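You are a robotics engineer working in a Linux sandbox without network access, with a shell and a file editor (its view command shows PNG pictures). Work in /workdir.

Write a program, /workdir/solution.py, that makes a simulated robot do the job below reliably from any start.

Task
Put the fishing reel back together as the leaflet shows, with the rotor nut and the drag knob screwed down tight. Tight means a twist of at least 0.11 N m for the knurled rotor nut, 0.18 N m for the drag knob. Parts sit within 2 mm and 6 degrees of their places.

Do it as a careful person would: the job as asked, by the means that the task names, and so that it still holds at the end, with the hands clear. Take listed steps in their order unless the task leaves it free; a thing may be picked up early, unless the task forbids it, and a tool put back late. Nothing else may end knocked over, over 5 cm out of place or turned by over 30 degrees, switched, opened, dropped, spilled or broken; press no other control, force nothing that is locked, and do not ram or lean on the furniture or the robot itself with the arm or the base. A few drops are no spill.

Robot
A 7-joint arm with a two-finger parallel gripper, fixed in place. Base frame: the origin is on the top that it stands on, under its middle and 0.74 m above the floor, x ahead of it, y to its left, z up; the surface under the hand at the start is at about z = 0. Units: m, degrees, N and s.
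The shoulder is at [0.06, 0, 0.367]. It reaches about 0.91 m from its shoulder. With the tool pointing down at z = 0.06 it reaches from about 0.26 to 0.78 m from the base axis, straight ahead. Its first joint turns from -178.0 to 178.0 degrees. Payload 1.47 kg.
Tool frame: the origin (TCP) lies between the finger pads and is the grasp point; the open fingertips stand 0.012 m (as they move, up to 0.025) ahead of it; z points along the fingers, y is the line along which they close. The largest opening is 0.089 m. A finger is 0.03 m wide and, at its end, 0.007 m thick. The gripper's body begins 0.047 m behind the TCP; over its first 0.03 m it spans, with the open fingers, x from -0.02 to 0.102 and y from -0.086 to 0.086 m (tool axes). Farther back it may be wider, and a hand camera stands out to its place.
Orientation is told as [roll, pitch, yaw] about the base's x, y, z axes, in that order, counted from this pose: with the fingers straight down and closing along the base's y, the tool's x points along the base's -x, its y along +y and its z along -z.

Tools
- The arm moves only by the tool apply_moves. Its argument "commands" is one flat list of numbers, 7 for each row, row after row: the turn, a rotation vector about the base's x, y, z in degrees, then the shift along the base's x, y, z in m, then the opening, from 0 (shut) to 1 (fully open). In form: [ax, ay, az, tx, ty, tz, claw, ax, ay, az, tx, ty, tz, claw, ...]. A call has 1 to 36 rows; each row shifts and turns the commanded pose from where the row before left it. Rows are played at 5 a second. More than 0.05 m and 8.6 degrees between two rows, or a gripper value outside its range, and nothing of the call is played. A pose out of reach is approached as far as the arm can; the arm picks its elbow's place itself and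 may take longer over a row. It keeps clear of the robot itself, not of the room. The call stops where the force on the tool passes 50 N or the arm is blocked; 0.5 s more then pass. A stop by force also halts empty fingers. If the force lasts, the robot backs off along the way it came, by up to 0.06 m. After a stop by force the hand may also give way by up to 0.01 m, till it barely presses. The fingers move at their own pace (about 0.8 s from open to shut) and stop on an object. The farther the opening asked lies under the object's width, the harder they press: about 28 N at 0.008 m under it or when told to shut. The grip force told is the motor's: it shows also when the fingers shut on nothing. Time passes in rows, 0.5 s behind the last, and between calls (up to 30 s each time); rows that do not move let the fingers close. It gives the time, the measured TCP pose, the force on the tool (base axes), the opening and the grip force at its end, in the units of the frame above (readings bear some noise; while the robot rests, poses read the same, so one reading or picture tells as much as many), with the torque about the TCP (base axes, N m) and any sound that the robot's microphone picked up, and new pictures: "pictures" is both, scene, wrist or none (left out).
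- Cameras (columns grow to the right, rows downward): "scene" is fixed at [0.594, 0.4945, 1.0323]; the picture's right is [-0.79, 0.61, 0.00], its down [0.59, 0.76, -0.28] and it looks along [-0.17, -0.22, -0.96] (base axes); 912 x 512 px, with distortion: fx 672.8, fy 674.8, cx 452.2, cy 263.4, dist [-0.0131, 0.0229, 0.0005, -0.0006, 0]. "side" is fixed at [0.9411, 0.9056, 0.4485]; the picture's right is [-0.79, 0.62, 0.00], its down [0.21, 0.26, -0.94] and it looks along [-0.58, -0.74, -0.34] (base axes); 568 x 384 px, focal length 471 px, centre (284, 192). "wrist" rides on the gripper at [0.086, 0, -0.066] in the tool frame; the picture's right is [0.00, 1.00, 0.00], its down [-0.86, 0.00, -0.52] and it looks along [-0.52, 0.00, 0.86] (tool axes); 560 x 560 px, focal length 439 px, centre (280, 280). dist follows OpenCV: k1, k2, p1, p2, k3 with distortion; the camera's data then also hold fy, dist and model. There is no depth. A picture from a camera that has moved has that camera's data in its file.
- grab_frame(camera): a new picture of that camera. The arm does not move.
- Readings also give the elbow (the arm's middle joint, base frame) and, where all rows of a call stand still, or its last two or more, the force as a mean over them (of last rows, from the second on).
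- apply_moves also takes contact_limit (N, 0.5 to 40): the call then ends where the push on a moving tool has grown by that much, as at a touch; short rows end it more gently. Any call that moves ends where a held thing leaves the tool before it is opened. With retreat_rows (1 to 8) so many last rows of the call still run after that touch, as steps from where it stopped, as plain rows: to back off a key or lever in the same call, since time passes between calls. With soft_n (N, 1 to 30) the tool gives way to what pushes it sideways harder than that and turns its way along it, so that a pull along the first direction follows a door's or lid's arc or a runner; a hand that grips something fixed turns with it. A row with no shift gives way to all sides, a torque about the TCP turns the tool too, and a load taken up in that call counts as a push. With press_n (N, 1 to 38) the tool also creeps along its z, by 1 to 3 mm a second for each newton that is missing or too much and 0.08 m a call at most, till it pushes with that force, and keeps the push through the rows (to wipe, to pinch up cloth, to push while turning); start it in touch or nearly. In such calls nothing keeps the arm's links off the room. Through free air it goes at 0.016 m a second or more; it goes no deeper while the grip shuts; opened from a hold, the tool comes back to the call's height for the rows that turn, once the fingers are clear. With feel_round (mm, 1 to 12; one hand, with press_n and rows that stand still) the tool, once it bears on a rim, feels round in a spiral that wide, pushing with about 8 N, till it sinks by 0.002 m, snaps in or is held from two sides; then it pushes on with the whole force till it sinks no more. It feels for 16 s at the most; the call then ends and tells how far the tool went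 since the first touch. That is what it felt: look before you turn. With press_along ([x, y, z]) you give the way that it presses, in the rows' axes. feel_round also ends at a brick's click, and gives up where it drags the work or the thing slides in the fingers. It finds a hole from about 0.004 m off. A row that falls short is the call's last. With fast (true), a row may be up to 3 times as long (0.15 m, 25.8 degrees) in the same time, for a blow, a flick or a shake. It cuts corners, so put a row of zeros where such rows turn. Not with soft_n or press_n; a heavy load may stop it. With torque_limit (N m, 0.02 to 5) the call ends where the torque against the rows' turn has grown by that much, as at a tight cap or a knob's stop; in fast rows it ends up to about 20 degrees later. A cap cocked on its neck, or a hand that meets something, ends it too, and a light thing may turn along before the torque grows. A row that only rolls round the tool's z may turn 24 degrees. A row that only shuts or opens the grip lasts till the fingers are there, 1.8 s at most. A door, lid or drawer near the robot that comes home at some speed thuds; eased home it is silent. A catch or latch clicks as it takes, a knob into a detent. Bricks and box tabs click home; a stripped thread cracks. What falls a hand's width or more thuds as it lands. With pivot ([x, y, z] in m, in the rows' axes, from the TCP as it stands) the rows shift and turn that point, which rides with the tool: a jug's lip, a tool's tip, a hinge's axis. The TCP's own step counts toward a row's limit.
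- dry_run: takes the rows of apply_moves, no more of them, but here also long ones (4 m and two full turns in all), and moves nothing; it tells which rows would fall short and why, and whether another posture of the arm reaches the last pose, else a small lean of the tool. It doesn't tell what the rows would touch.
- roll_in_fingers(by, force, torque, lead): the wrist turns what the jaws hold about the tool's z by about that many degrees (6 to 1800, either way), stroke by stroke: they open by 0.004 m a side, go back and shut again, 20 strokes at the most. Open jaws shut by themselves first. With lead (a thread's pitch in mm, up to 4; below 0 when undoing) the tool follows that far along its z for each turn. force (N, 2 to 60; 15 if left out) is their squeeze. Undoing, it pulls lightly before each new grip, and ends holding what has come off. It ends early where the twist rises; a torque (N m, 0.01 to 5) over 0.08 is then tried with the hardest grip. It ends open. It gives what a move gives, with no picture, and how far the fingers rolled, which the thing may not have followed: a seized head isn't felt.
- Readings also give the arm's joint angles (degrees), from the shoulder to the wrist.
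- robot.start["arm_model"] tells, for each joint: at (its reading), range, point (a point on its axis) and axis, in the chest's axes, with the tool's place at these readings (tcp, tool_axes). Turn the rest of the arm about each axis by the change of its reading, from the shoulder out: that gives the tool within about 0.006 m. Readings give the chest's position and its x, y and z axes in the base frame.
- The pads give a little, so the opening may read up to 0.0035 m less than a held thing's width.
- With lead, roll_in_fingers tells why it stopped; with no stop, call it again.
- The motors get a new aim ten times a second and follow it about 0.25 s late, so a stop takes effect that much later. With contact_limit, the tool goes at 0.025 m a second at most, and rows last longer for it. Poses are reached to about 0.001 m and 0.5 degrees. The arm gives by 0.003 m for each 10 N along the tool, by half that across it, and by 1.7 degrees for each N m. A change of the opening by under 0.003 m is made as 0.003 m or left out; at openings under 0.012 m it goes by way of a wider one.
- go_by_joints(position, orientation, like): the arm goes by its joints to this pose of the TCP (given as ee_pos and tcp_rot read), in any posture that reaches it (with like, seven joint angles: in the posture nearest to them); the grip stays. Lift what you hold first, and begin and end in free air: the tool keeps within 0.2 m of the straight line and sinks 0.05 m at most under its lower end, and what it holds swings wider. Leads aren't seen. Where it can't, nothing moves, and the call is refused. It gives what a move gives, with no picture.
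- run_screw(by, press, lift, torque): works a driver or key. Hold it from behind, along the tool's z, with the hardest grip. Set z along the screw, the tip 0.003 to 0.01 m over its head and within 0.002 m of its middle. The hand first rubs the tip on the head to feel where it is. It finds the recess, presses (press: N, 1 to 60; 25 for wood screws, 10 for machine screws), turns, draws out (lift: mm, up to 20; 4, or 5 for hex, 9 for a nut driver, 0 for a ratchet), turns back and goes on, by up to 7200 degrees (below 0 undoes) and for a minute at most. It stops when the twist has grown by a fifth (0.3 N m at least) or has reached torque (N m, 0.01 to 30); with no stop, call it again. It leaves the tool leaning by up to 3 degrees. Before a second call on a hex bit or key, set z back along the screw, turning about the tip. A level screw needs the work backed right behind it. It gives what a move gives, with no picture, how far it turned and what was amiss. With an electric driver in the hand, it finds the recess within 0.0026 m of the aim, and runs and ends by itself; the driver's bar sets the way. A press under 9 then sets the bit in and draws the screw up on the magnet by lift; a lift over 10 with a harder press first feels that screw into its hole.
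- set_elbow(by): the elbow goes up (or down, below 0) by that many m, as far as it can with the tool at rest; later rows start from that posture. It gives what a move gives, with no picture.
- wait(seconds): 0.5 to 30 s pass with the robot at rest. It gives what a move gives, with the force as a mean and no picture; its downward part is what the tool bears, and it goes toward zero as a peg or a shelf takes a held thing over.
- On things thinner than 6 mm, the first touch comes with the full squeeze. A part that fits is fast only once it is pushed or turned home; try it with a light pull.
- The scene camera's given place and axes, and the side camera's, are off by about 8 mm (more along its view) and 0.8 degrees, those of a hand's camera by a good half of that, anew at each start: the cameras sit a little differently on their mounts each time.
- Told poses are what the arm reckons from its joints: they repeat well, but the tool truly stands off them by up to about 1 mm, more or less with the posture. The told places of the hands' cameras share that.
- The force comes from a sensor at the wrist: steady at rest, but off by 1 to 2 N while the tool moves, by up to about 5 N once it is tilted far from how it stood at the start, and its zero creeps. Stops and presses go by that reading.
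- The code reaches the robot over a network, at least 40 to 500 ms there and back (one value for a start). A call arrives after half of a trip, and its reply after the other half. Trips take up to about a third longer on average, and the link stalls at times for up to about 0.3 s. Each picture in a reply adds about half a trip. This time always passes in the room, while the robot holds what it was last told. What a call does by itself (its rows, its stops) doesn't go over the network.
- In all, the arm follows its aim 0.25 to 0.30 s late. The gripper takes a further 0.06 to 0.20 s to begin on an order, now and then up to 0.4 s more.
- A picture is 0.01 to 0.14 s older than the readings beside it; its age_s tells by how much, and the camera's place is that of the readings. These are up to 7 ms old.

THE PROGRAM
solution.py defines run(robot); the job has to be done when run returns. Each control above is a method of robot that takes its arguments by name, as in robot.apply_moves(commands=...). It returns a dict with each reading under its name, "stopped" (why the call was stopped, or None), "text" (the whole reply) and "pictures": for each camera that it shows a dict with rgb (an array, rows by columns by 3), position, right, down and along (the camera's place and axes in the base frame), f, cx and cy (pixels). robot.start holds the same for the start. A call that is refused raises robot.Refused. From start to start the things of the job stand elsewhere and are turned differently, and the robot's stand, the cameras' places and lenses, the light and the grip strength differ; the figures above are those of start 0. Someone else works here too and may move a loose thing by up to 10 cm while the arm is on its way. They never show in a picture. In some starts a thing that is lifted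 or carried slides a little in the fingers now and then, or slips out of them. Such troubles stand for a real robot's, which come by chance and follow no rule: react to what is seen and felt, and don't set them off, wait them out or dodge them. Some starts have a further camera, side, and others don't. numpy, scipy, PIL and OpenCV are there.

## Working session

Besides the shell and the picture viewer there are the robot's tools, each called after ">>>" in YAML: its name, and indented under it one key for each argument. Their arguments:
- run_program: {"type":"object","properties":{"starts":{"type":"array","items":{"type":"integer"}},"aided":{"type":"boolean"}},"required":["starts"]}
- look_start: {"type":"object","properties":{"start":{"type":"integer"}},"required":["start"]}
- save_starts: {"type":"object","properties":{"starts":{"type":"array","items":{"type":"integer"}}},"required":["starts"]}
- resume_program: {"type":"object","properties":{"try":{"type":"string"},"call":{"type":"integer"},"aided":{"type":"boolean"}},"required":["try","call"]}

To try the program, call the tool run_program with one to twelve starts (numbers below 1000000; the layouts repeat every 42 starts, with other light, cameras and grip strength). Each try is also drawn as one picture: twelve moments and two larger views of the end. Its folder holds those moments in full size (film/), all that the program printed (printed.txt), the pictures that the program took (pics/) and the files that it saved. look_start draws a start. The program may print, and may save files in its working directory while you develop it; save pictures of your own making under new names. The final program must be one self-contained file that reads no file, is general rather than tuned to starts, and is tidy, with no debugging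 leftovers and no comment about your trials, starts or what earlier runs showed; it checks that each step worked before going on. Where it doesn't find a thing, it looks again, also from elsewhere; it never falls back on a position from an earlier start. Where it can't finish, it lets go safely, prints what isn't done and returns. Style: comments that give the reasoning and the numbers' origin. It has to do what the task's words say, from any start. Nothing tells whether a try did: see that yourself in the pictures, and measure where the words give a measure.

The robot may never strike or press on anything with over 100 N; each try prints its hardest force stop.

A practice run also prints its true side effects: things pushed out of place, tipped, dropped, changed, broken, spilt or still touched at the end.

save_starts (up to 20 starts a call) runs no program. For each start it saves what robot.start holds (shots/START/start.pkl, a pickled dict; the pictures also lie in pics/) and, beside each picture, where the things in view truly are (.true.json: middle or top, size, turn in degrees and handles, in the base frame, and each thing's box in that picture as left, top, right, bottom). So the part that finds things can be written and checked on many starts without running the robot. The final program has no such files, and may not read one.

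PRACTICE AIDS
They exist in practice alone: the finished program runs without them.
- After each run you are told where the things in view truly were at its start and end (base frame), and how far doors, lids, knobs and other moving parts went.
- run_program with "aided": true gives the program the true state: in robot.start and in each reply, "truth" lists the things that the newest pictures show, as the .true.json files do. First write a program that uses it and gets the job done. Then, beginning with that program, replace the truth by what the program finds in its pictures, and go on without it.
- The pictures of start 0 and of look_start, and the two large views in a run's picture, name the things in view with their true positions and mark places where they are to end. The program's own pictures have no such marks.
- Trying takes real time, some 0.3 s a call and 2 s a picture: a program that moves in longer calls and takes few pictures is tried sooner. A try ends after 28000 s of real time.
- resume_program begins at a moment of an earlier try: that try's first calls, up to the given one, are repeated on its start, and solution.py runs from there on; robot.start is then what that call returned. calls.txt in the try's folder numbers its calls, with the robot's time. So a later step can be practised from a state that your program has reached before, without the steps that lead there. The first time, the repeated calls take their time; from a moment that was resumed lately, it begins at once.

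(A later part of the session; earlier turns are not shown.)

```bash
cd /workdir && cat src/30_vision.py src/35_edges.py src/40_arm.py
```

```text
# ------------------------------------------------------------------ pictures

# Each colour as (middle, spread) of a pixel's lightness, redness and blueness: logarithms
# against the bench's own green, which takes out the light and the camera's colour cast.
COLOURS = {
    'green': ((-0.15, 0.00, 0.00), (0.45, 0.035, 0.05)),
    'white': ((0.35, 0.16, 0.11), (0.30, 0.04, 0.05)),
    'steel': ((0.05, 0.18, 0.12), (0.50, 0.05, 0.06)),
    'plate': ((-0.62, 0.12, 0.18), (0.22, 0.04, 0.05)),
    'black': ((-1.30, 0.13, 0.14), (0.25, 0.05, 0.07)),
    'blue': ((-0.85, -0.07, 0.45), (0.45, 0.07, 0.13)),
    'gold': ((-0.60, 0.36, -0.66), (0.55, 0.10, 0.17)),
    'wood': ((-0.50, 0.43, -0.20), (0.35, 0.06, 0.07)),
    'red': ((-0.42, 0.85, 0.02), (0.35, 0.13, 0.08))}


class View:
    """A picture with its camera. mount corrects the camera's told place; screens
    are things known to stand in front of the lens, such as the fingers."""

    def __init__(self, picture, mount=Pose(), screens=()):
        self.f = np.array([picture['f'], picture.get('fy', picture['f'])], float)
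        self.c = np.array([picture['cx'], picture['cy']], float) - 0.5
        rgb = np.ascontiguousarray(picture['rgb'])
        if picture.get('dist') is not None:
            K = np.array([[self.f[0], 0, self.c[0]], [0, self.f[1], self.c[1]], [0, 0, 1]])
            rgb = cv2.undistort(rgb, K, np.array(picture['dist'], float))
        self.rgb = np.float32(rgb)
        self.size = np.array(rgb.shape[1::-1])
        axes = np.array([picture['right'], picture['down'], picture['along']]).T
        self.told = Pose(picture['position'], Rotation.from_matrix(axes).as_matrix())
        self.camera = self.told @ mount
        self.screens = list(screens)
        self.tones, self.tints = None, {}

    def project(self, points):
        local = self.camera.into(points)
        return local[..., :2] / np.maximum(local[..., 2:], 1e-3) * self.f + self.c

    def rays(self, pixels):
        ways = np.c_[(pixels - self.c) / self.f, np.ones(len(pixels))] @ self.camera.R.T
        return ways / np.linalg.norm(ways, axis=1)[:, None]

    def on_level(self, pixel, z):
        """Where a pixel's ray comes down to height z."""
        way = self.rays(pixel[None])[0]
        return self.camera.p + way * (z - self.camera.p[2]) / min(way[2], -1e-3)

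    def inside(self, pixels, border=0):
        return ((pixels >= border) & (pixels <= self.size - 1 - border)).all(-1)

    def tint(self, colour, pixels):
        """How well these pixels fit a colour, from 0 to 1."""
        if self.tones is None:
            logs = np.log(cv2.GaussianBlur(self.rgb, (0, 0), 0.7) + 10)
            r, g, b = logs[::4, ::4].reshape(-1, 3).T
            bench = (g - r > 0.08) & (g > b) & (g > 4)
            logs -= np.median([r[bench], g[bench], b[bench]], axis=1) if bench.sum() > 100 else (4.8, 5.0, 4.85)
            self.tones = np.dstack([logs.mean(2), logs[..., 0] - logs[..., 1], logs[..., 2] - logs[..., 1]])
        if colour not in self.tints:
            middle, spread = np.float32(COLOURS[colour])
            self.tints[colour] = 1 / (1 + (((self.tones - middle) / spread) ** 2).sum(2) ** 2 / 36)
        return read(self.tints[colour], pixels)


def read(image, pixels):
    return cv2.remap(image, np.float32(pixels), None, cv2.INTER_LINEAR)


def square_grid(reach, count):
    steps = np.linspace(-reach, reach, count)
    return np.stack(np.meshgrid(steps, steps), -1).reshape(-1, 2)


# ------------------------------------------------------------------ finding things by colour

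def match(view, model, pose, around, reach=0.0):
    """Slide a model up to reach from pose, keeping its height, to where the picture shows its
    colours best, and those of the things around it outside its outline. Gives (score, pose)."""
    eye, middle = view.camera.p, pose.out(model.middle)
    depth = view.camera.into(middle)[2]
    if depth < 0.03:
        return 0.0, pose
    centre, scale, count = view.project(middle), view.f[0] / depth, 36
    pixels = centre + square_grid(1.3 * (model.radius + 3 * MM) * scale, count)
    ways = view.rays(pixels)
    own, colour = first_hit([(model, pose)], eye, ways)
    other, other_colour = first_hit(around + [(BENCH, Pose())], eye, ways)
    outline = np.isfinite(own).reshape(count, count)
    rim = ndimage.binary_dilation(outline, iterations=4) & ~ndimage.binary_dilation(outline)
    free = np.isinf(first_hit(view.screens, eye, ways)[0]) & view.inside(pixels)
    body, rim = free & (own < other), free & rim.ravel()
    if body.sum() < 0.25 * outline.sum() or body.sum() < 8:
        return 0.0, pose
    shifts = square_grid(reach * scale, 11 if reach else 1)
    total, weights = np.zeros(len(shifts)), 0.0
    for part, colours in ((body, colour), (rim, other_colour)):
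        for name in set(colours[part]) - {''}:
            group = pixels[part & (colours == name)]
            total += len(group) ** 0.7 * np.log(view.tint(name, group + shifts[:, None]).mean(1) + 0.03)
            weights += len(group) ** 0.7
    best = np.argmax(total - 1e-3 * np.linalg.norm(shifts, axis=1))
    score = np.exp(total[best] / weights) * (body.sum() / outline.sum()) ** 0.25
    return float(score), pose.shifted(view.on_level(centre + shifts[best], middle[2]) - middle)


def best_match(view, model, pose, around, reach, swing=180):
    """match over the headings within swing degrees of the pose's; coarse, then fine."""
    swing = min(swing, model.period_at(pose) / 2)
    for step, span in ((15, swing), (4, min(swing, 12)), (1.5, min(swing, 3))):
        turned = [pose.turned(about_z(by), model.middle) for by in step * np.arange(-(span // step), span // step + 1)]
        score, pose = max((match(view, model, p, around, reach) for p in turned), key=lambda m: m[0])
        reach /= 2.5
        if score < 0.2:
            break
    return score, pose


def patches(view, model, centre, reach, around, most):
    """The middles (pixels) of patches of a thing's own colour and about its size, best first, from a
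    map of centre's level within reach of it. The things around must not explain a patch, but
    should explain most of what lies round it, which rules out the floor and the leaflet's drawings."""
    size = min(model.radius, 0.04)
    count = 2 * int(reach / (size / 4)) + 1
    pixels = view.project(centre + np.c_[square_grid(reach, count), np.zeros(count ** 2)])
    inside, expected = view.inside(pixels), np.full(count ** 2, '', 'U5')
    expected[inside] = first_hit(around + view.screens + [(BENCH, Pose())], view.camera.p, view.rays(pixels[inside]))[1]
    grid, expected = pixels.reshape(count, count, 2), expected.reshape(count, count)
    explained = np.full((count, count), 0.3, np.float32)
    for name in set(expected.ravel()) - {''}:
        explained = np.where(expected == name, view.tint(name, grid), explained)
    own = view.tint(model.colour, grid) * (1 - explained)
    patch = cv2.GaussianBlur(own, (0, 0), 2) - cv2.GaussianBlur(own, (0, 0), 6)
    explained, away = cv2.GaussianBlur(explained, (0, 0), 1.5), 7 * model.radius / size
    sides = [ndimage.shift(explained, away * about_z(by)[0, :2], order=0, cval=0.3) for by in range(0, 360, 45)]
    patch *= np.minimum(1, 2 * np.sort(sides, axis=0)[2:4].mean(0) + 0.05)
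    peaks = np.flatnonzero((patch == ndimage.maximum_filter(patch, 7)) & (patch > 0.015))
    return pixels[peaks[np.argsort(-patch.ravel()[peaks])[:most]]]


def search(view, model, centre, reach, around, most=5, fallen=False):
    """Likely poses of a thing within reach of centre: (score, pose), best first. It stands
    upright on the bench, unless it has fallen: then it may lie any way up on any flat top."""
    turns = [np.eye(3)] + [about_y(tilt) @ about_z(-side) for tilt, side in (LYING[model] if fallen else ())]
    found = []
    for pixel in patches(view, model, centre, reach, around, most):
        for R, level in itertools.product(turns, LEVELS if fallen else (0.0,)):
            middle = view.on_level(pixel, level - ((model.corners - model.middle) @ R[2]).min())
            if 0 < gap(around + [(BENCH, Pose())], np.array([[*middle[:2], level + 0.5 * MM]])) < 4 * MM:
                found.append(best_match(view, model, Pose(middle - R @ model.middle, R), around, 0.5 * model.radius))
    return sorted(found, key=lambda m: -m[0])


def find_leaflet(views, reel):
    """The leaflet stands behind the rod stub: try its lower and side edges on a grid of poses
    there, for white paper just inside them and none just outside."""
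    frame = LEAFLET.solids[0].frame
    edges = [((0, y), (1, 0)) for y in np.linspace(-0.2, 0.2, 15)]
    edges += [((-x, 0.21 * side), (0, side)) for x in np.linspace(0.01, 0.3, 12) for side in (-1, 1)]
    at, outward = (np.c_[part, np.zeros(len(edges))] for part in zip(*edges))
    shifts = (square_grid(0.2, 67) - (0.3, 0))
    shifts = np.c_[shifts, np.zeros(len(shifts))][shifts[:, 0] > -0.32]
    best = (-1.0, None)
    for yaw in range(-27, 28, 2):
        turned = reel @ upright((0, 0, 0), yaw)
        inner, outer = ((turned @ frame).out(at + by * outward) + (shifts @ reel.R.T)[:, None] for by in (-0.007, 0.007))
        score = sum((view.tint('white', view.project(inner)) * view.inside(view.project(outer))
                     * (1 - view.tint('white', view.project(outer)))).mean(1) for view in views)
        if score.max() > best[0]:
            best = (score.max(), Pose(reel.out(shifts[score.argmax()]), turned.R))
    return best[1]


# ------------------------------------------------------------------ measuring things by their edges

def outline(view, model, pose, around):
    """The model's edge points that the camera should see: places, pixels and the edges' normals there."""
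    eye = view.camera.p
    points, ways = map(np.vstack, zip(*(solid.edges(pose.into(eye)) for solid in model.solids)))
    points, ways = pose.out(points), ways @ pose.R.T
    far = np.linalg.norm(points - eye, axis=1)
    sights = (points - eye) / far[:, None]
    pixels = view.project(points)
    seen = view.inside(pixels, 6) & (first_hit([(model, pose)] + around + view.screens, eye, sights)[0] > far - MM)
    points, pixels = points[seen], pixels[seen]
    along = view.project(points + 0.1 * MM * ways[seen]) - pixels
    return points, pixels, along[:, ::-1] * (1, -1) / (np.linalg.norm(along, axis=1)[:, None] + 1e-9)


def contrast(view, pixels, normals, offsets):
    """Change of colour over one pixel across the edges, at these offsets (half a pixel apart) from them.
    It is taken against the local brightness, so that dark things count too; grain alone gives about 1."""
    offsets = np.r_[offsets[0] - 0.5, offsets, offsets[-1] + 0.5]
    across = pixels[:, None] + offsets[:, None] * normals[:, None]
    along = (normals[:, ::-1] * (1, -1))[:, None]
    profile = sum(cv2.remap(view.rgb, np.float32(across + k * along), None, cv2.INTER_CUBIC,
                            borderMode=cv2.BORDER_REPLICATE) for k in (-2, -1, 0, 1, 2)) / 5
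    change = np.linalg.norm(profile[:, 2:] - profile[:, :-2], axis=2)
    return change / (1.5 + 0.02 * profile.mean((1, 2))[:, None])


def snap(view, model, pose, around, reach, turns=(0,)):
    """Shift a pose by up to reach pixels, and turn it, to where its whole outline lies on edges.
    Gives (score, pose)."""
    middle = pose.out(model.middle)
    shifts, offsets = square_grid(reach, 2 * reach + 1), np.arange(-1.5 * reach, 1.5 * reach + 0.1, 0.5)
    best = (0.0, pose)
    for by in turns:
        turned = pose.turned(about_z(by), model.middle)
        _, pixels, normals = outline(view, model, turned, around)
        if len(pixels) < 8:
            continue
        strength = np.tanh(ndimage.maximum_filter1d(contrast(view, pixels, normals, offsets), 3) / 6)
        column = np.rint(2 * (normals @ shifts.T - offsets[0])).astype(int)
        score = np.take_along_axis(strength, column, 1).mean(0) - 0.002 * np.linalg.norm(shifts, axis=1)
        if score.max() > best[0]:
            moved = view.on_level(view.project(middle) + shifts[score.argmax()], middle[2])
            best = (score.max(), turned.shifted(moved - middle))
    return best


def edge_pairs(view, model, pose, around, reach):
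    """Pair the model's edge points (own frame) with the picture's edges within reach pixels; with normals and weights."""
    points, pixels, normals = outline(view, model, pose, around)
    if not len(points):
        return points, pixels, normals, np.zeros(0)
    offsets = np.arange(-reach - 0.5, reach + 0.6, 0.5)
    strength = contrast(view, pixels, normals, offsets)
    before, here, after = strength[:, :-2], strength[:, 1:-1], strength[:, 2:]
    peaks = here * ((here >= before) & (here > after))
    pick = np.arange(len(points)), np.argmax(np.sqrt(peaks) * np.exp(-(offsets[1:-1] / reach) ** 2), axis=1)
    between = np.clip(0.5 * (before - after)[pick] / ((before - 2 * here + after)[pick] - 1e-6), -1, 1)
    found = pixels + (offsets[1:-1][pick[1]] + 0.5 * between)[:, None] * normals
    return pose.into(points), found, normals, np.clip((peaks[pick] - 1.2) / 3, 0, 1)


def fit(views, model, pose, around, play, axes=np.eye(3), starts=None, mount=None):
    """Least-squares fit of a pose to the edges in some views. play says how far it may be off along
    and about axes (mm, degrees); starts are the poses that each view by itself suggests. With mount,
    the hand camera's seat is fitted as well. Gives the pose, the share of edges met, and the mount."""
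    units = np.repeat([MM, np.radians(1)], 3)
    spread = np.r_[units * play, units * np.repeat([5, 0.6], 3) * (mount is not None)] + 1e-9
    so_far, starts, misses = np.zeros(12), starts or [pose] * len(views), np.zeros(0)
    for reach in (5, 3, 2, 1.5):
        pairs = [edge_pairs(view, model, start, around, reach) for view, start in zip(views, starts)]
        weights = np.concatenate([pair[3] for pair in pairs])
        if len(weights) < 8:
            return pose, 0.0, mount
        for tolerance in (4 * reach, reach / 2, reach / 4, reach / 4):
            middle, rows, misses = pose.out(model.middle), [], []
            for view, (own, found, normals, _) in zip(views, pairs):
                points = pose.out(own)
                local = view.camera.into(points)
                slope = normals * view.f / local[:, 2:]
                slope = np.c_[slope, -(slope * local[:, :2]).sum(1) / local[:, 2]]
                outer = slope @ view.camera.R.T
                rows.append(np.c_[outer @ axes, np.cross(points - middle, outer) @ axes, -slope, np.cross(slope, local)])
                misses.append(((found - view.project(points)) * normals).sum(1))
            rows, misses = np.vstack(rows) * spread, np.concatenate(misses)
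            trust = weights / (1 + (misses / tolerance) ** 2)
            step = np.linalg.solve(rows.T * trust @ rows + np.eye(12), rows.T @ (trust * misses) - so_far)
            so_far += step
            step = step * spread
            pose = pose.turned(turn(axes @ step[3:6]), model.middle).shifted(axes @ step[:3])
            if mount is not None:
                mount = mount @ Pose(step[6:9], turn(step[9:]))
                for view in views:
                    view.camera = view.told @ mount
        starts = [pose] * len(views)
    return pose, float(np.mean((np.abs(misses) < 1) & (weights > 0.3))), mount


def merit(views, model, pose, around, share):
    """How sure a fit is: the mean of the colours' score and the share of edges met. A thing
    that is there gives 0.7 to 1, a shadow or another thing 0.55 at most."""
    return (np.mean([match(view, model, pose, around)[0] for view in views]) + share) / 2


def measure(view, model, pose, around, reach):
    """Shift and turn a thing, on its level, to where one picture shows it: (merit, pose).
    Glare can fool the colours, so the edges are also tried from the given pose."""
    period, found = model.period_at(pose), []
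    turns = np.arange(-90, 90, 4) if period == 180 else np.arange(-6, 7, 2) if period else (0,)
    for start in (pose, best_match(view, model, pose, around, reach, swing=12)[1]):
        start = snap(view, model, start, around, 6, turns)[1]
        fitted, share, _ = fit([view], model, start, around, (4, 4, 0, 0, 0, 4 * bool(period)))
        found.append((merit([view], model, fitted, around, share), fitted))
    return max(found, key=lambda m: m[0])


def locate(views, model, guess, around):
    """The pose of a fallen thing from pictures taken from different sides: (merit, pose).
    It lies as the guess has it, or else leans on something, at any height."""
    starts = [measure(view, model, guess, around, 0.015)[1] for view in views]
    pose, share, _ = fit(views, model, starts[-1], around, (5, 5, 0.3, 0, 0, 6 * bool(model.period_at(guess))), starts=starts)
    found = [(merit(views, model, pose, around, share), pose)]
    snaps = [snap(view, model, Pose(start.p, pose.R), around, 4) for view, start in zip(views, starts)]
    for step, axis in itertools.product((14, 7), np.eye(3)):
        tipped = [[snap(view, model, start.turned(turn(axis * np.radians(by)), model.middle), around, 4)
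                   for view, (_, start) in zip(views, snaps)] for by in (-step, step)]
        snaps = max([snaps] + tipped, key=lambda pair: sum(score for score, _ in pair))
    pose, share, _ = fit(views, model, snaps[-1][1], around, (8,) * 6, starts=[start for _, start in snaps])
    found.append((merit(views, model, pose, around, share) - 0.04, pose))
    return max(found, key=lambda m: m[0])


# ------------------------------------------------------------------ the arm and its hand

FULL = 0.0889                               # widest opening
DOWN = np.diag([-1.0, 1.0, -1.0])           # the tool's axes when it reads [0, 0, 0]
LENS = np.array([0.086, 0.0, -0.066])       # the hand camera's place and line of sight in the tool's frame
SIGHT = np.array([-0.517, 0.0, 0.856])


class Trouble(Exception):
    """A step didn't work out; the job looks again and may try once more."""


def tool_at(p, yaw, lean=0.0):
    """The tool, pointing down. The camera looks toward the heading yaw, the fingers close
    across it, and lean tips them about their closing line toward the camera's side."""
    return Pose(p, about_z(yaw) @ about_y(lean) @ DOWN)


def yaw_of(tool):
    return heading(tool.R[:, 1]) - 90.0


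def fingertip(opening):
    """How far the fingertips stand ahead of the TCP: they swing on 55 mm links, 12 mm ahead when open."""
    across = 0.035465 - (FULL - opening) / 2
    return np.sqrt(0.055 ** 2 - across ** 2) - 0.03004


def hand_balls(opening):
    """The hand as balls in the tool's frame: (centres, radii). The fingertips' corners are exact."""
    half, tip = opening / 2 / MM, fingertip(opening) / MM
    finger = [(x, half + y, tip, 0) for x in (-15.5, -8, 0, 8, 15.5) for y in (0, 7)]
    finger += [(x, half + 3.5, tip - z, 3.5) for x in (-12, -6, 0, 6, 12) for z in (4, 11, 18, 26, 35)]
    finger += [(x, half + 10, tip - z, 4) for x in (-5, 5) for z in (15, 23, 31, 39)]
    finger += [(0, half + y, tip - z, 10) for y, z in ((8, 46), (20, 58), (32, 74), (32, 88))]
    finger += [(0, 24, -75, 28), (0, 15, -105, 36), (0, 15, -135, 38), (0, 50, -165, 18)]       # the body
    finger += [(x, y, -87, 5) for x in (-53, -43) for y in (4.5, 13.5)] + [(-46, 7, -104, 16)]   # the box on its back
    balls = np.array(finger + [(x, -y, z, r) for x, y, z, r in finger]
                     + [(0, 0, -170, 45), (0, 0, -205, 48), (90, 0, -75, 21), (72, 0, -92, 15), (54, 0, -108, 15)])
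    return balls[:, :3] * MM, balls[:, 3] * MM


def finger_screen(opening):
    """The fingers as the hand camera sees them, a little too big."""
    half, tip = opening / 2 / MM, fingertip(opening) / MM
    return Model('fingers', 'black', (0, 0, -20), 110, 0, [
        Block(x, (side * (half + y0), side * (half + y1)), (tip - z0, tip - z1), 'black') for side in (-1, 1)
        for x, y0, y1, z0, z1 in (((-16.5, 16.5), -0.5, 9, 42, -1), ((-11, 11), 7, 16, 45, 8), ((-10, 10), 0, 45, 80, 38))])


class Arm:
    """Moves and readings. Rows are steps from the last commanded pose, so that pose (aim) is
    kept here; stepping from the measured one would add the joints' scatter each time."""

    def __init__(self, robot):
        self.robot, self.reading = robot, robot.start
        self.aim, self.opening = self.pose, FULL
        chain, chest = robot.start['arm_model'], np.array(robot.start['chest position'])
        self.zero, self.limits = np.array(chain['at']), np.array(chain['range'])
        self.points, self.axes = np.array(chain['point']) + chest, np.array(chain['axis'])
        self.axes /= np.linalg.norm(self.axes, axis=1)[:, None]
        self.tool = Pose(chain['tcp'] + chest, Rotation.from_matrix(np.array(chain['tool_axes']).T).as_matrix())
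        self.foot = self.points[0] * (1, 1, 0)

    @property
    def pose(self):
        R = Rotation.from_euler('xyz', self.reading['tcp_rot'], degrees=True).as_matrix()
        return Pose(self.reading['ee_pos'], R @ DOWN)

    @property
    def width(self):
        return self.reading['gripper_width']

    def easy_yaw(self, p):
        """The yaw at which the last joint stands in the middle of its range."""
        return heading(p - self.foot) + 180.0

    def twist(self, tool):
        return wrap(yaw_of(tool) - self.easy_yaw(tool.p))

    def chain(self, joints):
        """The tool's pose, and a point on and the direction of each joint's axis."""
        link, points, axes = Pose(), [], []
        for point, axis, by in zip(self.points, self.axes, np.radians(joints - self.zero)):
            points.append(link.out(point))
            axes.append(link.R @ axis)
            R = turn(axis * by)
            link = link @ Pose(point - R @ point, R)
        return link @ self.tool, np.array(points), np.array(axes)

    def posture(self, tool, near=None):
        """Joint angles for a pose with the elbow up, or None. It keeps off the joints' ends and, by
        about 6 mm, off the full stretch, which the elbow joint reaches at 23 degrees."""
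        joints = np.array([heading(tool.p - self.foot), 20, 0, 110, 0, 50, -self.twist(tool)] if near is None else near)
        free = np.array([1, 1, 0, 1, 1, 1, 1])
        for _ in range(25):
            now, points, axes = self.chain(joints)
            miss = np.r_[tool.p - now.p, 0.3 * rotvec_of(tool.R @ now.R.T)]
            if norm(miss) < 0.3 * MM:
                inside = (joints > self.limits[:, 0] + 4).all() and (joints < self.limits[:, 1] - 4).all()
                return joints if inside and joints[3] > 37 else None
            slope = np.vstack([np.cross(axes, now.p - points).T, 0.3 * axes.T]) * free
            step = np.degrees(slope.T @ np.linalg.solve(slope @ slope.T + 1e-4 * np.eye(6), miss))
            joints = joints + step * min(1.0, 25 / np.abs(step).max())
        return None

    def link_balls(self, joints):
        """The forearm and the wrist as balls."""
        points = self.chain(joints)[1]
        return np.vstack([np.linspace(points[3], points[4], 7), points[6]]), np.array([0.075] * 6 + [0.06] * 2)

    def line(self, start, goal, step, turn_step=8.0):
        """Poses on the straight way to goal. The yaw goes the way round that the last joint allows."""
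        twist, twisting = self.twist(start), self.twist(goal) - self.twist(start)
        lean, end_lean = (rotvec_of(about_z(-yaw_of(t)) @ t.R @ DOWN) for t in (start, goal))
        count = max(1, int(np.ceil(norm(goal.p - start.p) / step)))
        while True:
            poses = []
            for part in np.arange(count + 1) / count:
                p = start.p + part * (goal.p - start.p)
                yaw = self.easy_yaw(p) + twist + part * twisting
                poses.append(Pose(p, about_z(yaw) @ turn(lean + part * (end_lean - lean)) @ DOWN))
            most = max(np.degrees(norm(rotvec_of(b.R @ a.R.T))) for a, b in zip(poses, poses[1:]))
            if most <= turn_step:
                return poses[1:]
            count = max(count + 1, int(count * most / turn_step))

    def play(self, poses, pictures=None, **options):
        """Go through these poses, one to a row. Gives why the arm stopped early, or None."""
        for first in range(0, len(poses), 36):
            path, rows = [self.aim], []
            for pose in poses[first:first + 36]:
                # The robot rounds each row, so what is rounded off goes into the next one.
                spin = np.degrees(rotvec_of(pose.R @ path[-1].R.T)).round(2)
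                shift = (pose.p - path[-1].p).round(4)
                rows.append([*spin, *shift, self.opening / FULL])
                path.append(Pose(path[-1].p + shift, turn(np.radians(spin)) @ path[-1].R))
            if pictures and first + 36 >= len(poses):
                options['pictures'] = pictures
            self.reading = self.robot.apply_moves(commands=[float(x) for row in rows for x in row], **options)
            now, stopped = self.pose, self.reading['stopped']
            self.aim = self.reached(path, now) if stopped else path[-1]
            if norm(now.p - self.aim.p) > 3 * MM or norm(rotvec_of(now.R @ self.aim.R.T)) > 0.04:
                self.aim = now
                return stopped or 'the arm fell short'
            if stopped:
                return stopped
        return None

    @staticmethod
    def reached(path, now):
        """The point of a path where a stopped call has left the commanded pose: the one nearest to the tool."""
        def step(a, b):
            return np.r_[b.p - a.p, 0.1 * rotvec_of(b.R @ a.R.T)]

        spots = []
        for a, b in zip(path, path[1:]):
            way = step(a, b)
            way *= np.clip(step(a, now) @ way / (way @ way + 1e-12), 0, 1)
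            spots.append(Pose(a.p + way[:3], turn(10 * way[3:]) @ a.R))
        return min(spots, key=lambda spot: norm(step(spot, now)))

    def move(self, goal, step=0.03, **options):
        return self.play(self.line(self.aim, goal, step), **options)

    def set_jaws(self, opening):
        self.opening = float(np.clip(opening, 0.0, FULL))
        return self.play([self.aim] * 2)

    def swing(self, goal):
        """Go to a pose by the joints, into the posture with the elbow up. An elbow that stands
        far out to the side comes up in stages, else the hand would dip on the way."""
        start, end, origin = np.array(self.reading['joint angles']), self.posture(goal), self.pose.p
        count = 1 + int(abs(start[2]) // 40)
        for stage in range(1, count + 1):
            like = start + (end - start) * stage / count
            via = goal
            if stage < count:
                via = tool_at(origin + (goal.p - origin) * stage / count, yaw_of(self.chain(like)[0]))
            angles = Rotation.from_matrix(via.R @ DOWN).as_euler('xyz', degrees=True)
            try:
                self.reading = self.robot.go_by_joints(position=via.p.tolist(), orientation=angles.tolist(),
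                                                       like=like.tolist())
            except self.robot.Refused:
                continue
        self.aim = goal if norm(self.pose.p - goal.p) < 3 * MM else self.pose
```

```bash
cd /workdir && cat src/50_plan.py src/60_job.py
```

```text
# ------------------------------------------------------------------ planning

HOVER = 0.11        # over a grasp, this puts the thing in the middle of the picture, 0.2 m from the lens
ROOM = 1.5 * MM     # least gap between the hand and other things: three times the arm's scatter


def lies_low(pose):
    """Whether a thing lies on the bench or on the reel's plate, not on the washer rest's ribs."""
    return pose.p[2] < PLATE + 2 * MM


class Planner:
    """Chooses grasps and ways among the things whose poses are in places."""

    def __init__(self, arm, places):
        self.arm, self.places = arm, places

    def around(self, *but):
        return [(model, pose) for model, pose in self.places.items() if model not in but]

    def room(self, tool, opening, things, rise=0.0):
        """The gap that the hand keeps at a pose and on its way straight up from there;
        below zero also where the arm can't reach these poses."""
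        centres, radii = hand_balls(opening)
        least = gap(things, tool.out(centres), radii)
        for by in {0.0, rise}:
            joints = self.arm.posture(tool.raised(by)) if least > 0 else None
            if joints is None:
                return -1.0
            least = min(least, gap(things, *self.arm.link_balls(joints)))
        for by in np.arange(0.012, rise + 0.01, 0.012):
            least = min(least, gap(things, tool.out(centres) + UP * by, radii))
        return least

    def in_sight(self, tool, point, things):
        eye = tool.out(LENS)
        return first_hit(things, eye, (point - eye)[None] / norm(point - eye))[0][0] > norm(point - eye) - 0.005

    def grasp_shapes(self, grip, pose):
        """(cost, tool pose) of the ways to take a thing between the pads. Leaning lengthens the
        reach; holding it off the pads' middle gets them past a neighbour, or their corner off the bench."""
        tip, level = fingertip(grip.width), pose.p[2] + (grip.depth + grip.top) / 2
        floor = pose.p[2] + ROOM + 0.1 * MM if lies_low(pose) else 0.0
        overlap = 0.7 * MM if lies_low(pose) and grip.top < 4 * MM else 3.2 * MM       # thin things: see Job.pick
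        for lean, offset in itertools.product((0, 8, -8, 16, -16, 24, -24, 32, -32, 40), (0, 5, -5, 8, -8, 11, -11)):
            cos, sin = np.cos(np.radians(lean)), np.sin(np.radians(lean))
            corner, full = (15.5 * abs(sin) + offset * sin) * MM, (grip.top - grip.depth) / 2 * cos
            bite = min(full, (level - floor - corner) / cos)
            if (grip.top - grip.depth) / 2 + bite / cos < overlap or abs(offset) * MM + bite * abs(sin) > 0.0125:
                continue
            for yaw in grip.yaws or range(0, 360, 15):
                tool = tool_at((0, 0, 0), pose.yaw + yaw, lean)
                tool = tool.shifted(pose.at_height(level).p - tool.out((offset * MM, 0, tip - bite)))
                yield abs(lean) + abs(offset) + 2 * (full - bite) / MM + abs(self.arm.twist(tool)) / 30, tool

    def grasp(self, model):
        """The best grasp after which a part can go on the shaft: (grip, tool pose, opening
        on the way there), or None."""
        pose, things = self.places[model], self.around(model)
        shapes = [(cost + 25 * rank, grip, tool) for rank, grip in enumerate(GRIPS[model])
                  for cost, tool in self.grasp_shapes(grip, pose)]
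        best = (np.inf, None)
        for cost, grip, tool in sorted(shapes, key=lambda shape: shape[0]):
            if cost >= best[0]:
                break
            for slack, extra in ((grip.slack, 0), (2.5 * MM, 6)):
                opening = min(FULL, grip.width + 2 * slack)
                room = min(self.room(tool, opening, things, HOVER), self.room(tool, grip.width, things))
                total = cost + extra + 4 * max(0.0, 5 - room / MM)
                if room >= ROOM and total < best[0]:
                    total += 0 if self.in_sight(tool.raised(HOVER), pose.out(model.middle), things) else 15
                    if total < best[0] and self.release(model, grip, tool.inverse() @ pose):
                        best = (total, (grip, tool, opening))
        return best[1]

    def release(self, model, grip, held):
        """The pose, on the shaft, at which to let go of a part that lies in the hand as held: on its
        landing, or as near to it as the fingers can follow. None if they can't get it on the shaft."""
        seat, reel, things = SEATS[model], self.places[REEL], self.around(model)
        opening, best = min(FULL, grip.width + 2 * LET_GO), (np.inf, None)
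        for yaw in (0,) if model is ROTOR else range(0, 360, 15):
            for z in np.arange(seat.landing, seat.engaged + 1e-6, 0.5 * MM):
                goal = upright(reel.p + UP * z, reel.yaw + yaw)
                tool = goal @ held.inverse()
                cost = (z - seat.landing) / MM + abs(self.arm.twist(tool)) / 40
                if cost >= best[0]:
                    break
                if self.room(tool, opening, things) >= ROOM and self.room(tool, opening, things, TIP + 0.035 - z) >= ROOM:
                    best = (cost, goal)
        return best[1]

    def lookout(self, point):
        """A tool pose from which the hand camera sees a point from about 0.25 m, or None."""
        things = self.around()
        for lean, twist in itertools.product((20, 0, 40, -20), (0, 50, -50, 100, -100, 150, -150)):
            tool = tool_at((0, 0, 0), self.arm.easy_yaw(point) + twist, lean)
            tool = tool.shifted(point - tool.out(LENS + 0.25 * SIGHT))
            if self.room(tool, FULL, things) > 0.02 and self.in_sight(tool, point + UP * 0.03, things):
                return tool
        return None

    def route(self, goal, step, load=None):
        """Poses from the present one to goal over the things on the way, or None. load is (model, its
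        pose in the tool's frame) for a thing in the hand, which is kept low for as long as it can be."""
        arm, start = self.arm, self.arm.aim
        centres, radii = hand_balls(max(arm.width, arm.opening))
        things = self.around()
        if load:
            things, corners = self.around(load[0]), load[1].out(load[0].corners)
            centres, radii = np.vstack([centres, corners]), np.r_[radii, np.zeros(len(corners))]
        margin = min([0.015] + [gap(things, end.out(centres), radii) - MM for end in (start, goal)])

        def lowest(tool, floor):
            z = 0.45
            while z > floor:
                spare = gap(things, tool.at_height(z).out(centres), radii) - margin
                if spare < MM:
                    return z
                z -= min(spare, 0.025)
            return floor

        def easier(tool):
            out = (tool.p - arm.foot) * (1, 1, 0)
            return tool.shifted(out * (np.clip(norm(out), 0.36, 0.6) / norm(out) - 1))

        for corners, floor in itertools.product(([start, goal], [start, easier(start), easier(goal), goal]), (0, 0.2, 0.3)):
            track = [start] + [t for a, b in zip(corners, corners[1:]) for t in arm.line(a, b, 0.6 * step, 7)]
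            need = np.array([lowest(t, max(floor, min(start.p[2], goal.p[2]) if load else t.p[2])) for t in track])
            need[[0, -1]] = np.maximum(need[[0, -1]], (start.p[2], goal.p[2]))
            need = np.minimum(np.maximum.accumulate(need), np.maximum.accumulate(need[::-1])[::-1])     # no dips
            apart = np.abs(np.subtract.outer(range(len(need)), range(len(need))))
            track = [t.at_height(z) for t, z in zip(track, (need - 0.8 * step * apart).max(1))]         # no steps
            path = arm.line(start, track[0], step) + track[1:] + arm.line(track[-1], goal, step)
            joints = None
            for tool in path:
                joints = arm.posture(tool, joints) if gap(things, tool.out(centres), radii) >= margin - MM else None
                if joints is None or gap(things, *arm.link_balls(joints)) < 0.005:
                    break
            else:
                return path
        return None


# ------------------------------------------------------------------ keeping track of the things

class Scout:
    """Looks at the bench and keeps places, the poses of the things on it, up to date."""

    def __init__(self, arm):
        self.arm, self.mount = arm, Pose()
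        self.places = {STAND: Pose()}
        self.loose = [REST, SPOOL, ROTOR, KNOB, GEAR, NUT, FIBRE, STEEL]    # those that may be anywhere
        self.dropped = set()
        self.wanted = None
        self.plan = Planner(arm, self.places)

    def look(self):
        arm = self.arm
        arm.play([arm.aim], pictures='wrist')
        view = View(arm.reading['pictures']['wrist'], self.mount, [(finger_screen(arm.width), arm.pose)])
        dev_view(self, view)  #DEV
        return view

    def go(self, goal, load=None):
        """Move through free air."""
        path = self.plan.route(goal, 0.02 if load else 0.035, load)
        if path is None:
            raise Trouble('no free way for the hand')
        stopped = self.arm.play(path)
        if stopped:
            raise Trouble(stopped)

    def survey(self):
        """Find the reel, true the hand camera up on it, and note what else those pictures show."""
        arm = self.arm
        scene = View(arm.robot.start['pictures']['scene'])
        ahead = heading(scene.on_level(scene.c, 0) - arm.foot)
        for side in (0, -35, 35, -70, 70):
            # Leaning by 30 degrees, the camera looks straight down on 0.6 m of the bench.
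            arm.swing(tool_at(arm.foot + about_z(ahead + side) @ (0.45, 0, 0.4), ahead + side + 180, 30))
            wide = self.look()
            score, reel = (search(wide, REEL, wide.on_level(wide.c, 0), 0.35, [], most=8) or [(0.0, None)])[0]
            dev('reel', score, reel)  #DEV
            if score > 0.7:
                break
        else:
            raise Trouble('the reel is not to be seen')
        views = self.calibrate(reel)
        wide.camera = wide.told @ self.mount
        self.places[LEAFLET] = find_leaflet([wide] + views[:3], self.places[REEL])
        self.notice(views[:3] + [wide])

    def calibrate(self, reel):
        """The camera's told place is some 5 mm and half a degree off. Six pictures of the reel, from
        all round and from two distances, give that error and the shaft's place to about 0.2 mm."""
        arm, views, starts = self.arm, [], []
        for near, twist in ((0, 0), (0, -120), (0, 120), (1, 100), (1, 0), (1, -100)):
            tool = tool_at(reel.p + UP * (TIP + 0.025), arm.easy_yaw(reel.p) + twist)
            if not near:
                tool = tool.shifted(reel.out((-0.02, 0, 0.07)) - tool.out(LENS + 0.28 * SIGHT))
            arm.move(tool, 0.04)
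            views.append(self.look())
            pose = best_match(views[-1], REEL, reel, [], 0.015, swing=8)[1]
            pose = snap(views[-1], REEL, pose, [], 7, np.arange(-4, 4.1))[1]
            starts.append(fit(views[-1:], REEL, pose, [], (5, 5, 4, 0.5, 0.5, 3))[0])
            reel = upright(np.mean([start.p for start in starts], 0) * (1, 1, 0), starts[0].yaw)
        reel, share, self.mount = fit(views, REEL, reel, [], (10, 10, 0.5, 0, 0, 5), starts=starts, mount=self.mount)
        dev('calibrated', reel, share, self.mount)  #DEV
        if share < 0.6:
            raise Trouble('the reel does not look as expected')
        self.places[REEL] = reel
        return views

    def measure(self, view, model, pose, reach):
        """A thing's pose near a guess, by its colours and then by its edges: (merit, pose).
        The merit is the mean of the colours' score and the share of edges that are met."""
        around = self.plan.around(model)
        pose = best_match(view, model, pose, around, reach, swing=min(model.period / 2, 12))[1]
        turns = np.arange(-90, 90, 4) if model is KNOB else np.arange(-6, 7, 2) if model.period else (0,)
        pose = snap(view, model, pose, around, 6, turns)[1]
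        pose, share, _ = fit([view], model, pose, around, (4, 4, 0, 0, 0, 4 * bool(model.period)))
        score = match(view, model, pose, around)[0]
        dev('   measure', model.name, score, share, pose, norm(pose.p - view.camera.p))  #DEV
        return (score + share) / 2, pose

    def shows(self, view, model, pose):
        """Whether a thing at this pose would be well in the picture."""
        middle = pose.out(model.middle)
        points = middle + 0.6 * model.radius * np.array([(0, 0, 0), (1, 0, 0), (-1, 0, 0), (0, 1, 0), (0, -1, 0)])
        far = np.linalg.norm(points - view.camera.p, axis=1)
        hidden = first_hit(self.plan.around(model, FIBRE, STEEL) + view.screens, view.camera.p,
                           (points - view.camera.p) / far[:, None])[0] < far - model.radius
        return view.inside(view.project(points), 8).all() and hidden.sum() <= 1

    def possible(self, model, pose):
        """A loose thing lies on something, but neither inside another thing nor behind the leaflet."""
        things, under = self.plan.around(model), self.places[LEAFLET].into(pose.p)
        ring = pose.p + 0.5 * model.radius * np.array([(0, 0, 0), (1, 0, 0), (-1, 0, 0), (0, 1, 0), (0, -1, 0)])
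        return (gap(things, np.vstack([ring + UP * 1.5 * MM, ring + UP * model.middle[2]]), np.zeros(10)) > 0
                and gap(things + [(BENCH, Pose())], pose.p[None], np.zeros(1)) < MM
                and not (under[0] < 0 and abs(under[1]) < 0.21))

    def guesses(self, view, model):
        """Where a picture may show a missing thing, best first."""
        centre, around = view.on_level(view.c, 0), self.plan.around()
        found = []
        # A grey washer on the bench is easily taken for the gear, so it is sought there only when its turn has come.
        if model not in (FIBRE, STEEL) or model is self.wanted:
            found += search(view, model, centre, min(0.7, 0.9 * norm(centre - view.camera.p)), around, most=6)
        if model in self.dropped:
            found += search(view, model, self.places[REEL].p, 0.125, around, PLATE, most=6)
        if model in (FIBRE, STEEL) and REST in self.places:
            found += [match(view, model, self.places[REST] @ rib, around, 0.005) for rib in RIBS]
        found = sorted((m for m in found if m[0] > 0.3 and self.possible(model, m[1])), key=lambda m: -m[0])
        return [pose for _, pose in found[:3]]

    def notice(self, views):
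        """Measure the loose things that these pictures should show, forget those that have gone, and
        look for all that are missing."""
        for model in self.loose:
            pose = self.places.get(model)
            found = [self.measure(view, model, pose, 0.012) for view in views
                     if pose is not None and self.shows(view, model, pose)]
            if pose is not None and not found:
                continue
            if max([merit for merit, _ in found], default=0) < SURE:
                self.places.pop(model, None)
                found = [self.measure(view, model, guess, 0.005) for view in views for guess in self.guesses(view, model)]
            merit, pose = max(found, key=lambda m: m[0], default=(0.0, None))
            if merit >= SURE:
                self.places[model] = pose
            dev('notice', model.name, merit, pose)  #DEV

    def hunt(self, model, near=()):
        """Look for a missing thing: where the scene camera suggests it, then all round the reel."""
        arm, reel = self.arm, self.places[REEL]
        scene = View(arm.robot.grab_frame(camera='scene')['pictures']['scene'])
        hints = [pose.p for thing in ((REST, model) if model in (FIBRE, STEEL) else (model,))
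                 for pose in self.guesses(scene, thing)]
        ring = [reel.out(about_z(by) @ (0.25, 0, 0)) for by in (0, 45, 90, -45, -90)] + [reel.out((0, 0.1, 0)), reel.out((0, -0.1, 0))]
        for point in [*near, *hints, *ring]:
            tool = self.plan.lookout(point)
            dev('hunt', model.name, point, tool)  #DEV
            if tool is not None:
                self.go(tool)
                self.notice([self.look()])
            if model in self.places:
                return
        raise Trouble(f'the {model.name} is not to be seen')

    def height_on_shaft(self, view, part, expected):
        """Where on the shaft a picture shows a part: (merit, pose). In doubt, the expected height wins."""
        reel, around, found = self.places[REEL], self.plan.around(part), []
        turns = np.arange(-90, 90, 4) if part is KNOB else np.arange(-10, 11, 2) if part.period else (0,)
        for z in np.arange(expected, TIP + 3 * MM, 4 * MM):
            pose = upright(reel.p + UP * z, self.places[part].yaw)
            pose = upright(pose.p, snap(view, part, pose, around, 2, turns)[1].yaw)
            pose, share, _ = fit([view], part, pose, around, (0.3, 0.3, 1.5, 0, 0, 4 * bool(part.period)))
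            found.append(((match(view, part, pose, around)[0] + share) / 2 - 0.05 * (z > expected), pose))
        dev('on shaft', part.name, [m for m, _ in found], max(found, key=lambda m: m[0])[1])  #DEV
        return max(found, key=lambda m: m[0])


SURE = 0.65


# ------------------------------------------------------------------ the job

class Job:
    def __init__(self, robot):
        self.arm = Arm(robot)
        self.scout = Scout(self.arm)
        self.places, self.plan = self.scout.places, self.scout.plan
        self.holding = None

    def approach(self, part):
        """Bring the hand over a grasp, looking and planning anew until the picture agrees with the plan."""
        arm, scout = self.arm, self.scout
        for _ in range(6):
            if part not in self.places:
                scout.hunt(part)
            planned, grasp = self.places[part], self.plan.grasp(part)
            hover = grasp[1].raised(HOVER) if grasp else self.plan.lookout(planned.p)
            if hover is None:
                break
            arm.opening = grasp[2] if grasp else FULL
            scout.go(hover)
            scout.notice([scout.look()])
            if grasp and part in self.places:
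                grip, tool, opening = grasp
                seen = self.places[part]
                tool = upright(seen.p, wrap(seen.yaw - planned.yaw) * bool(grip.yaws)) @ tool.shifted(-planned.p)
                if norm(tool.p - grasp[1].p) < 0.02 and self.plan.room(tool, opening, self.plan.around(part), 0.05) > MM:
                    return grip, tool
        raise Trouble(f'no way to take hold of the {part.name}')

    def pick(self, part):
        """Take a part from the bench. Gives the grip and the part's pose in the tool's frame."""
        arm = self.arm
        grip, tool = self.approach(part)
        pose = self.places[part]
        arm.move(tool.raised(0.055))
        # A thin thing on a flat top needs all the depth there is: the fingers feel for that top.
        feel = lies_low(pose) and grip.top < 4 * MM
        stopped = arm.move(tool.raised(-4 * MM * feel), 0.005, contact_limit=3)
        dev('down', part.name, stopped, arm.pose, tool, arm.reading['force'])  #DEV
        if stopped and arm.pose.p[2] > tool.p[2] + 2 * MM:
            raise Trouble('the fingers met something on the way down')
        if stopped:
            arm.move(arm.aim.raised(0.2 * MM))
        arm.set_jaws(grip.width - 0.012)
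        dev('gripped', arm.width, arm.reading['gripper_force'], arm.reading['force'])  #DEV
        if abs(arm.width - grip.width) > 3 * MM:
            raise Trouble(f'the fingers missed the {part.name}')
        # The pads have pushed it to their middle, and flat faces square.
        held = arm.pose.inverse() @ (upright(pose.p, yaw_of(arm.pose) + 180 * round(wrap(pose.yaw - yaw_of(tool)) / 180)) if grip.yaws else pose)
        held.p[1] = 0.0
        self.holding = (grip, arm.aim)
        tallest = max(model.corners[:, 2].max() for model in self.scout.loose)
        stopped = arm.move(tool.raised(max(0.015, tallest + 0.008 - pose.p[2])), 0.01)
        if stopped:
            raise Trouble(stopped)
        return grip, held

    def see_in_hand(self, part, held):
        """Measure how a part lies between the pads. One picture tells little along its line of sight,
        so that is settled by what is likely: the part lies as it was taken, or has slid down and tipped a little."""
        view, tool, around = self.scout.look(), self.arm.pose, self.plan.around(part)
        pose = tool @ held
        middle, tries = pose.out(part.middle), []
        for down, tip in itertools.product(np.arange(0, 13, 1.5), (0, -3, 3, -7, 7, -12, 12)):
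            guess = Pose(middle - UP * down * MM, turn(tool.R[:, 1] * np.radians(tip))) @ pose.shifted(-middle)
            score, snapped = snap(view, part, guess, around, 4)
            tries.append((score - 0.04 * bool(down or tip) - 0.004 * abs(tip), bool(down or tip), guess, snapped))
        score, slid, guess, snapped = max(tries, key=lambda t: t[0])
        play = (0.3, 0.15, 1.5, 0, 1, 0) if slid else (0.25, 0.15, 0.15, 0, 0, 0)
        pose, share, _ = fit([view], part, guess, around, np.add(play, (0, 0, 0, 0, 0, bool(part.period))),
                             about_z(yaw_of(tool)), [snapped])
        seen = tool.inverse() @ pose
        dev('in hand', part.name, score, slid, share, held, '->', (seen.p - held.p) * 1000, np.degrees(rotvec_of(seen.R @ held.R.T)))  #DEV
        return seen if share > 0.4 else held

    def put_on(self, part, grip, held):
        """Carry a part to the shaft, slide it down as far as the fingers can go with it, and let go."""
        arm, seat = self.arm, SEATS[part]
        goal = self.plan.release(part, grip, held)
        if goal is None:
            raise Trouble(f'the {part.name} lies badly in the hand')
        self.scout.go(goal.at_height(TIP + 0.018) @ held.inverse(), (part, held))
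        for _ in range(4):
            stopped = arm.move(goal.at_height(TIP + 0.012) @ held.inverse(), 0.01)
            if stopped:
                raise Trouble(stopped)
            held = self.see_in_hand(part, held)
            goal = self.plan.release(part, grip, held) or goal
            goal = goal.shifted(dev_offset())  #DEV
            arm.move(goal.at_height(TIP + 0.004) @ held.inverse())
            stopped = arm.move(goal.raised(-0.7 * MM) @ held.inverse(), 0.003, contact_limit=5)
            now = arm.pose @ held
            dev('slid', part.name, stopped, now, goal, arm.reading['force'], arm.width)  #DEV
            if now.p[2] > seat.engaged + 0.5 * MM:
                stopped = arm.play([arm.aim] * 2, press_n=8, feel_round=3, press_along=[0, 0, -1])
                now = arm.pose @ held
                dev('felt', stopped, now, arm.reading['force'], arm.width)  #DEV
                dev_text(arm)  #DEV
            if now.p[2] < seat.engaged + 0.5 * MM:
                break
        else:
            raise Trouble(f'the {part.name} does not go on the shaft')
        self.places[part], self.holding = goal.at_height(seat.landing), None
        self.let_go(grip.width + 2 * LET_GO)

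    def let_go(self, opening):
        """Open, and rise until the fingertips are over the shaft's end."""
        arm = self.arm
        arm.set_jaws(opening)
        centres = arm.aim.out(hand_balls(opening)[0])
        arm.move(arm.aim.raised(max(0.0, TIP + 0.022 - centres[:, 2].min())), 0.012)

    def screw_down(self, part):
        """Turn a threaded part clockwise, stroke by stroke, until it holds against the twist asked for."""
        arm, grip, seat, reel = self.arm, GRIPS[part][-1], SEATS[part], self.places[REEL]
        wide = 0.028 if part is NUT else 0.047          # clear of the knob's bar however it stands
        over, lead = fingertip(grip.width) + grip.depth, PITCH[part] / 360
        easy, z = arm.easy_yaw(reel.p), self.places[part].p[2]
        twist = wrap(self.places[part].yaw - easy)
        aim = 1.5 * TIGHT[part]

        def at(twist, z):
            return tool_at(reel.p + UP * (z + over), easy + twist)

        def turn_by(degrees, step, **options):
            nonlocal twist, z
            count = int(np.ceil(degrees / step))
            stopped = arm.play([at(twist - by, z - lead * by) for by in np.linspace(0, degrees, count + 1)[1:]], **options)
            now = arm.twist(arm.aim)
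            z, twist = z - lead * (twist - now), now
            dev('  turned', stopped, twist, z, arm.width, arm.reading['force'], arm.reading['torque'], arm.pose)  #DEV
            return stopped

        for stroke in range(20):
            twist = 160 if part is NUT else 160 - (160 - twist) % 180
            arm.opening = wide
            if stroke == 0:
                above = at(twist, z).at_height(arm.aim.p[2])
                arm.play(arm.line(arm.aim, above, 0.01, 20) + [above], fast=True)
                arm.move(at(twist, z), 0.005, contact_limit=4)
            else:
                arm.play(arm.line(arm.aim, at(twist, z), 0.01, 24), fast=True)
            zero = arm.reading['torque'][2]
            arm.set_jaws(grip.width - 0.012)
            dev('stroke', stroke, twist, z, arm.width, zero, arm.reading['force'], arm.reading['torque'], np.round(arm.reading['joint angles']))  #DEV
            if abs(arm.width - grip.width) > 3 * MM:
                twist -= 60
                arm.set_jaws(wide)
                continue
            free = min(twist + 160, (z - seat.home) / lead - 180)
            stopped = free > 20 and turn_by(free, 20, torque_limit=0.12, fast=True)
            if not stopped and twist > -155:
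                stopped = turn_by(twist + 160, 7, torque_limit=0.12)
            while (stopped or arm.reading['torque'][2] > 0.08) and twist > -165:
                twisting = arm.reading['torque'][2]
                if twisting > aim:
                    twisting = np.mean([arm.play([arm.aim]) or arm.reading['torque'][2] for _ in range(3)])
                    dev('held', part.name, twisting, z, twist)  #DEV
                    if twisting > aim:
                        self.places[part] = upright(reel.p + UP * z, easy + twist)
                        return self.let_go(wide)
                turn_by(3 if part is NUT else float(np.clip((aim - twisting) / 0.005, 5, 25)), 4)
            arm.set_jaws(wide)
        raise Trouble(f'the {part.name} does not come tight')

    def recover(self, part):
        """Get the hand free and empty after a trouble, and see where the part is."""
        arm, scout = self.arm, self.scout
        if self.holding and arm.width > arm.opening + 4 * MM:
            grip, tool = self.holding
            arm.move(arm.aim.raised(0.02), 0.01)
            scout.go(tool.raised(0.06), (part, tool.inverse() @ self.places[part]))
            arm.move(tool, 0.005, contact_limit=3)
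            arm.set_jaws(grip.width + 2 * LET_GO)
        elif self.holding:
            scout.dropped.add(part)
            del self.places[part]
            self.fell = arm.pose.p * (1, 1, 0)
        elif arm.width < arm.opening + 4 * MM or arm.reading['gripper_force'] > 5:
            arm.set_jaws(arm.width + 0.012)
        self.holding = None
        arm.move(arm.aim.at_height(max(arm.aim.p[2] + 0.02, 0.1)), 0.015)
        if part not in self.places:
            arm.opening = FULL
            scout.hunt(part, [self.fell] if part in scout.dropped else [])

    def fit_part(self, part):
        arm, scout = self.arm, self.scout
        scout.wanted = part
        for attempt in range(5):
            try:
                self.put_on(part, *self.pick(part))
                break
            except Trouble as trouble:
                dev('!!! TROUBLE', str(trouble), arm.pose, arm.width)  #DEV
                if attempt == 4:
                    raise
                self.recover(part)
        merit, pose = scout.height_on_shaft(scout.look(), part, SEATS[part].landing)
        if merit < 0.4 or abs(pose.p[2] - SEATS[part].landing) > 2 * MM:
            raise Trouble(f'the {part.name} is not on its seat')
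        scout.loose.remove(part)
        if part in TIGHT:
            self.places[part] = upright(self.places[part].p, pose.yaw)
            self.screw_down(part)
            scout.height_on_shaft(scout.look(), part, SEATS[part].home)
        if abs(arm.reading['joint angles'][2]) > 25:
            arm.move(arm.aim.raised(0.06))
            arm.swing(arm.aim)

    def do(self):
        self.scout.survey()
        for part in SEATS:
            dev('=====', part.name)  #DEV
            self.fit_part(part)
        self.arm.move(self.arm.aim.raised(0.08))


def run(robot):
    job = Job(robot)
    dev_begin(job)  #DEV
    try:
        job.do()
    except Trouble as trouble:
        print('Not done:', trouble)
    finally:  #DEV
        dev_end()  #DEV
```

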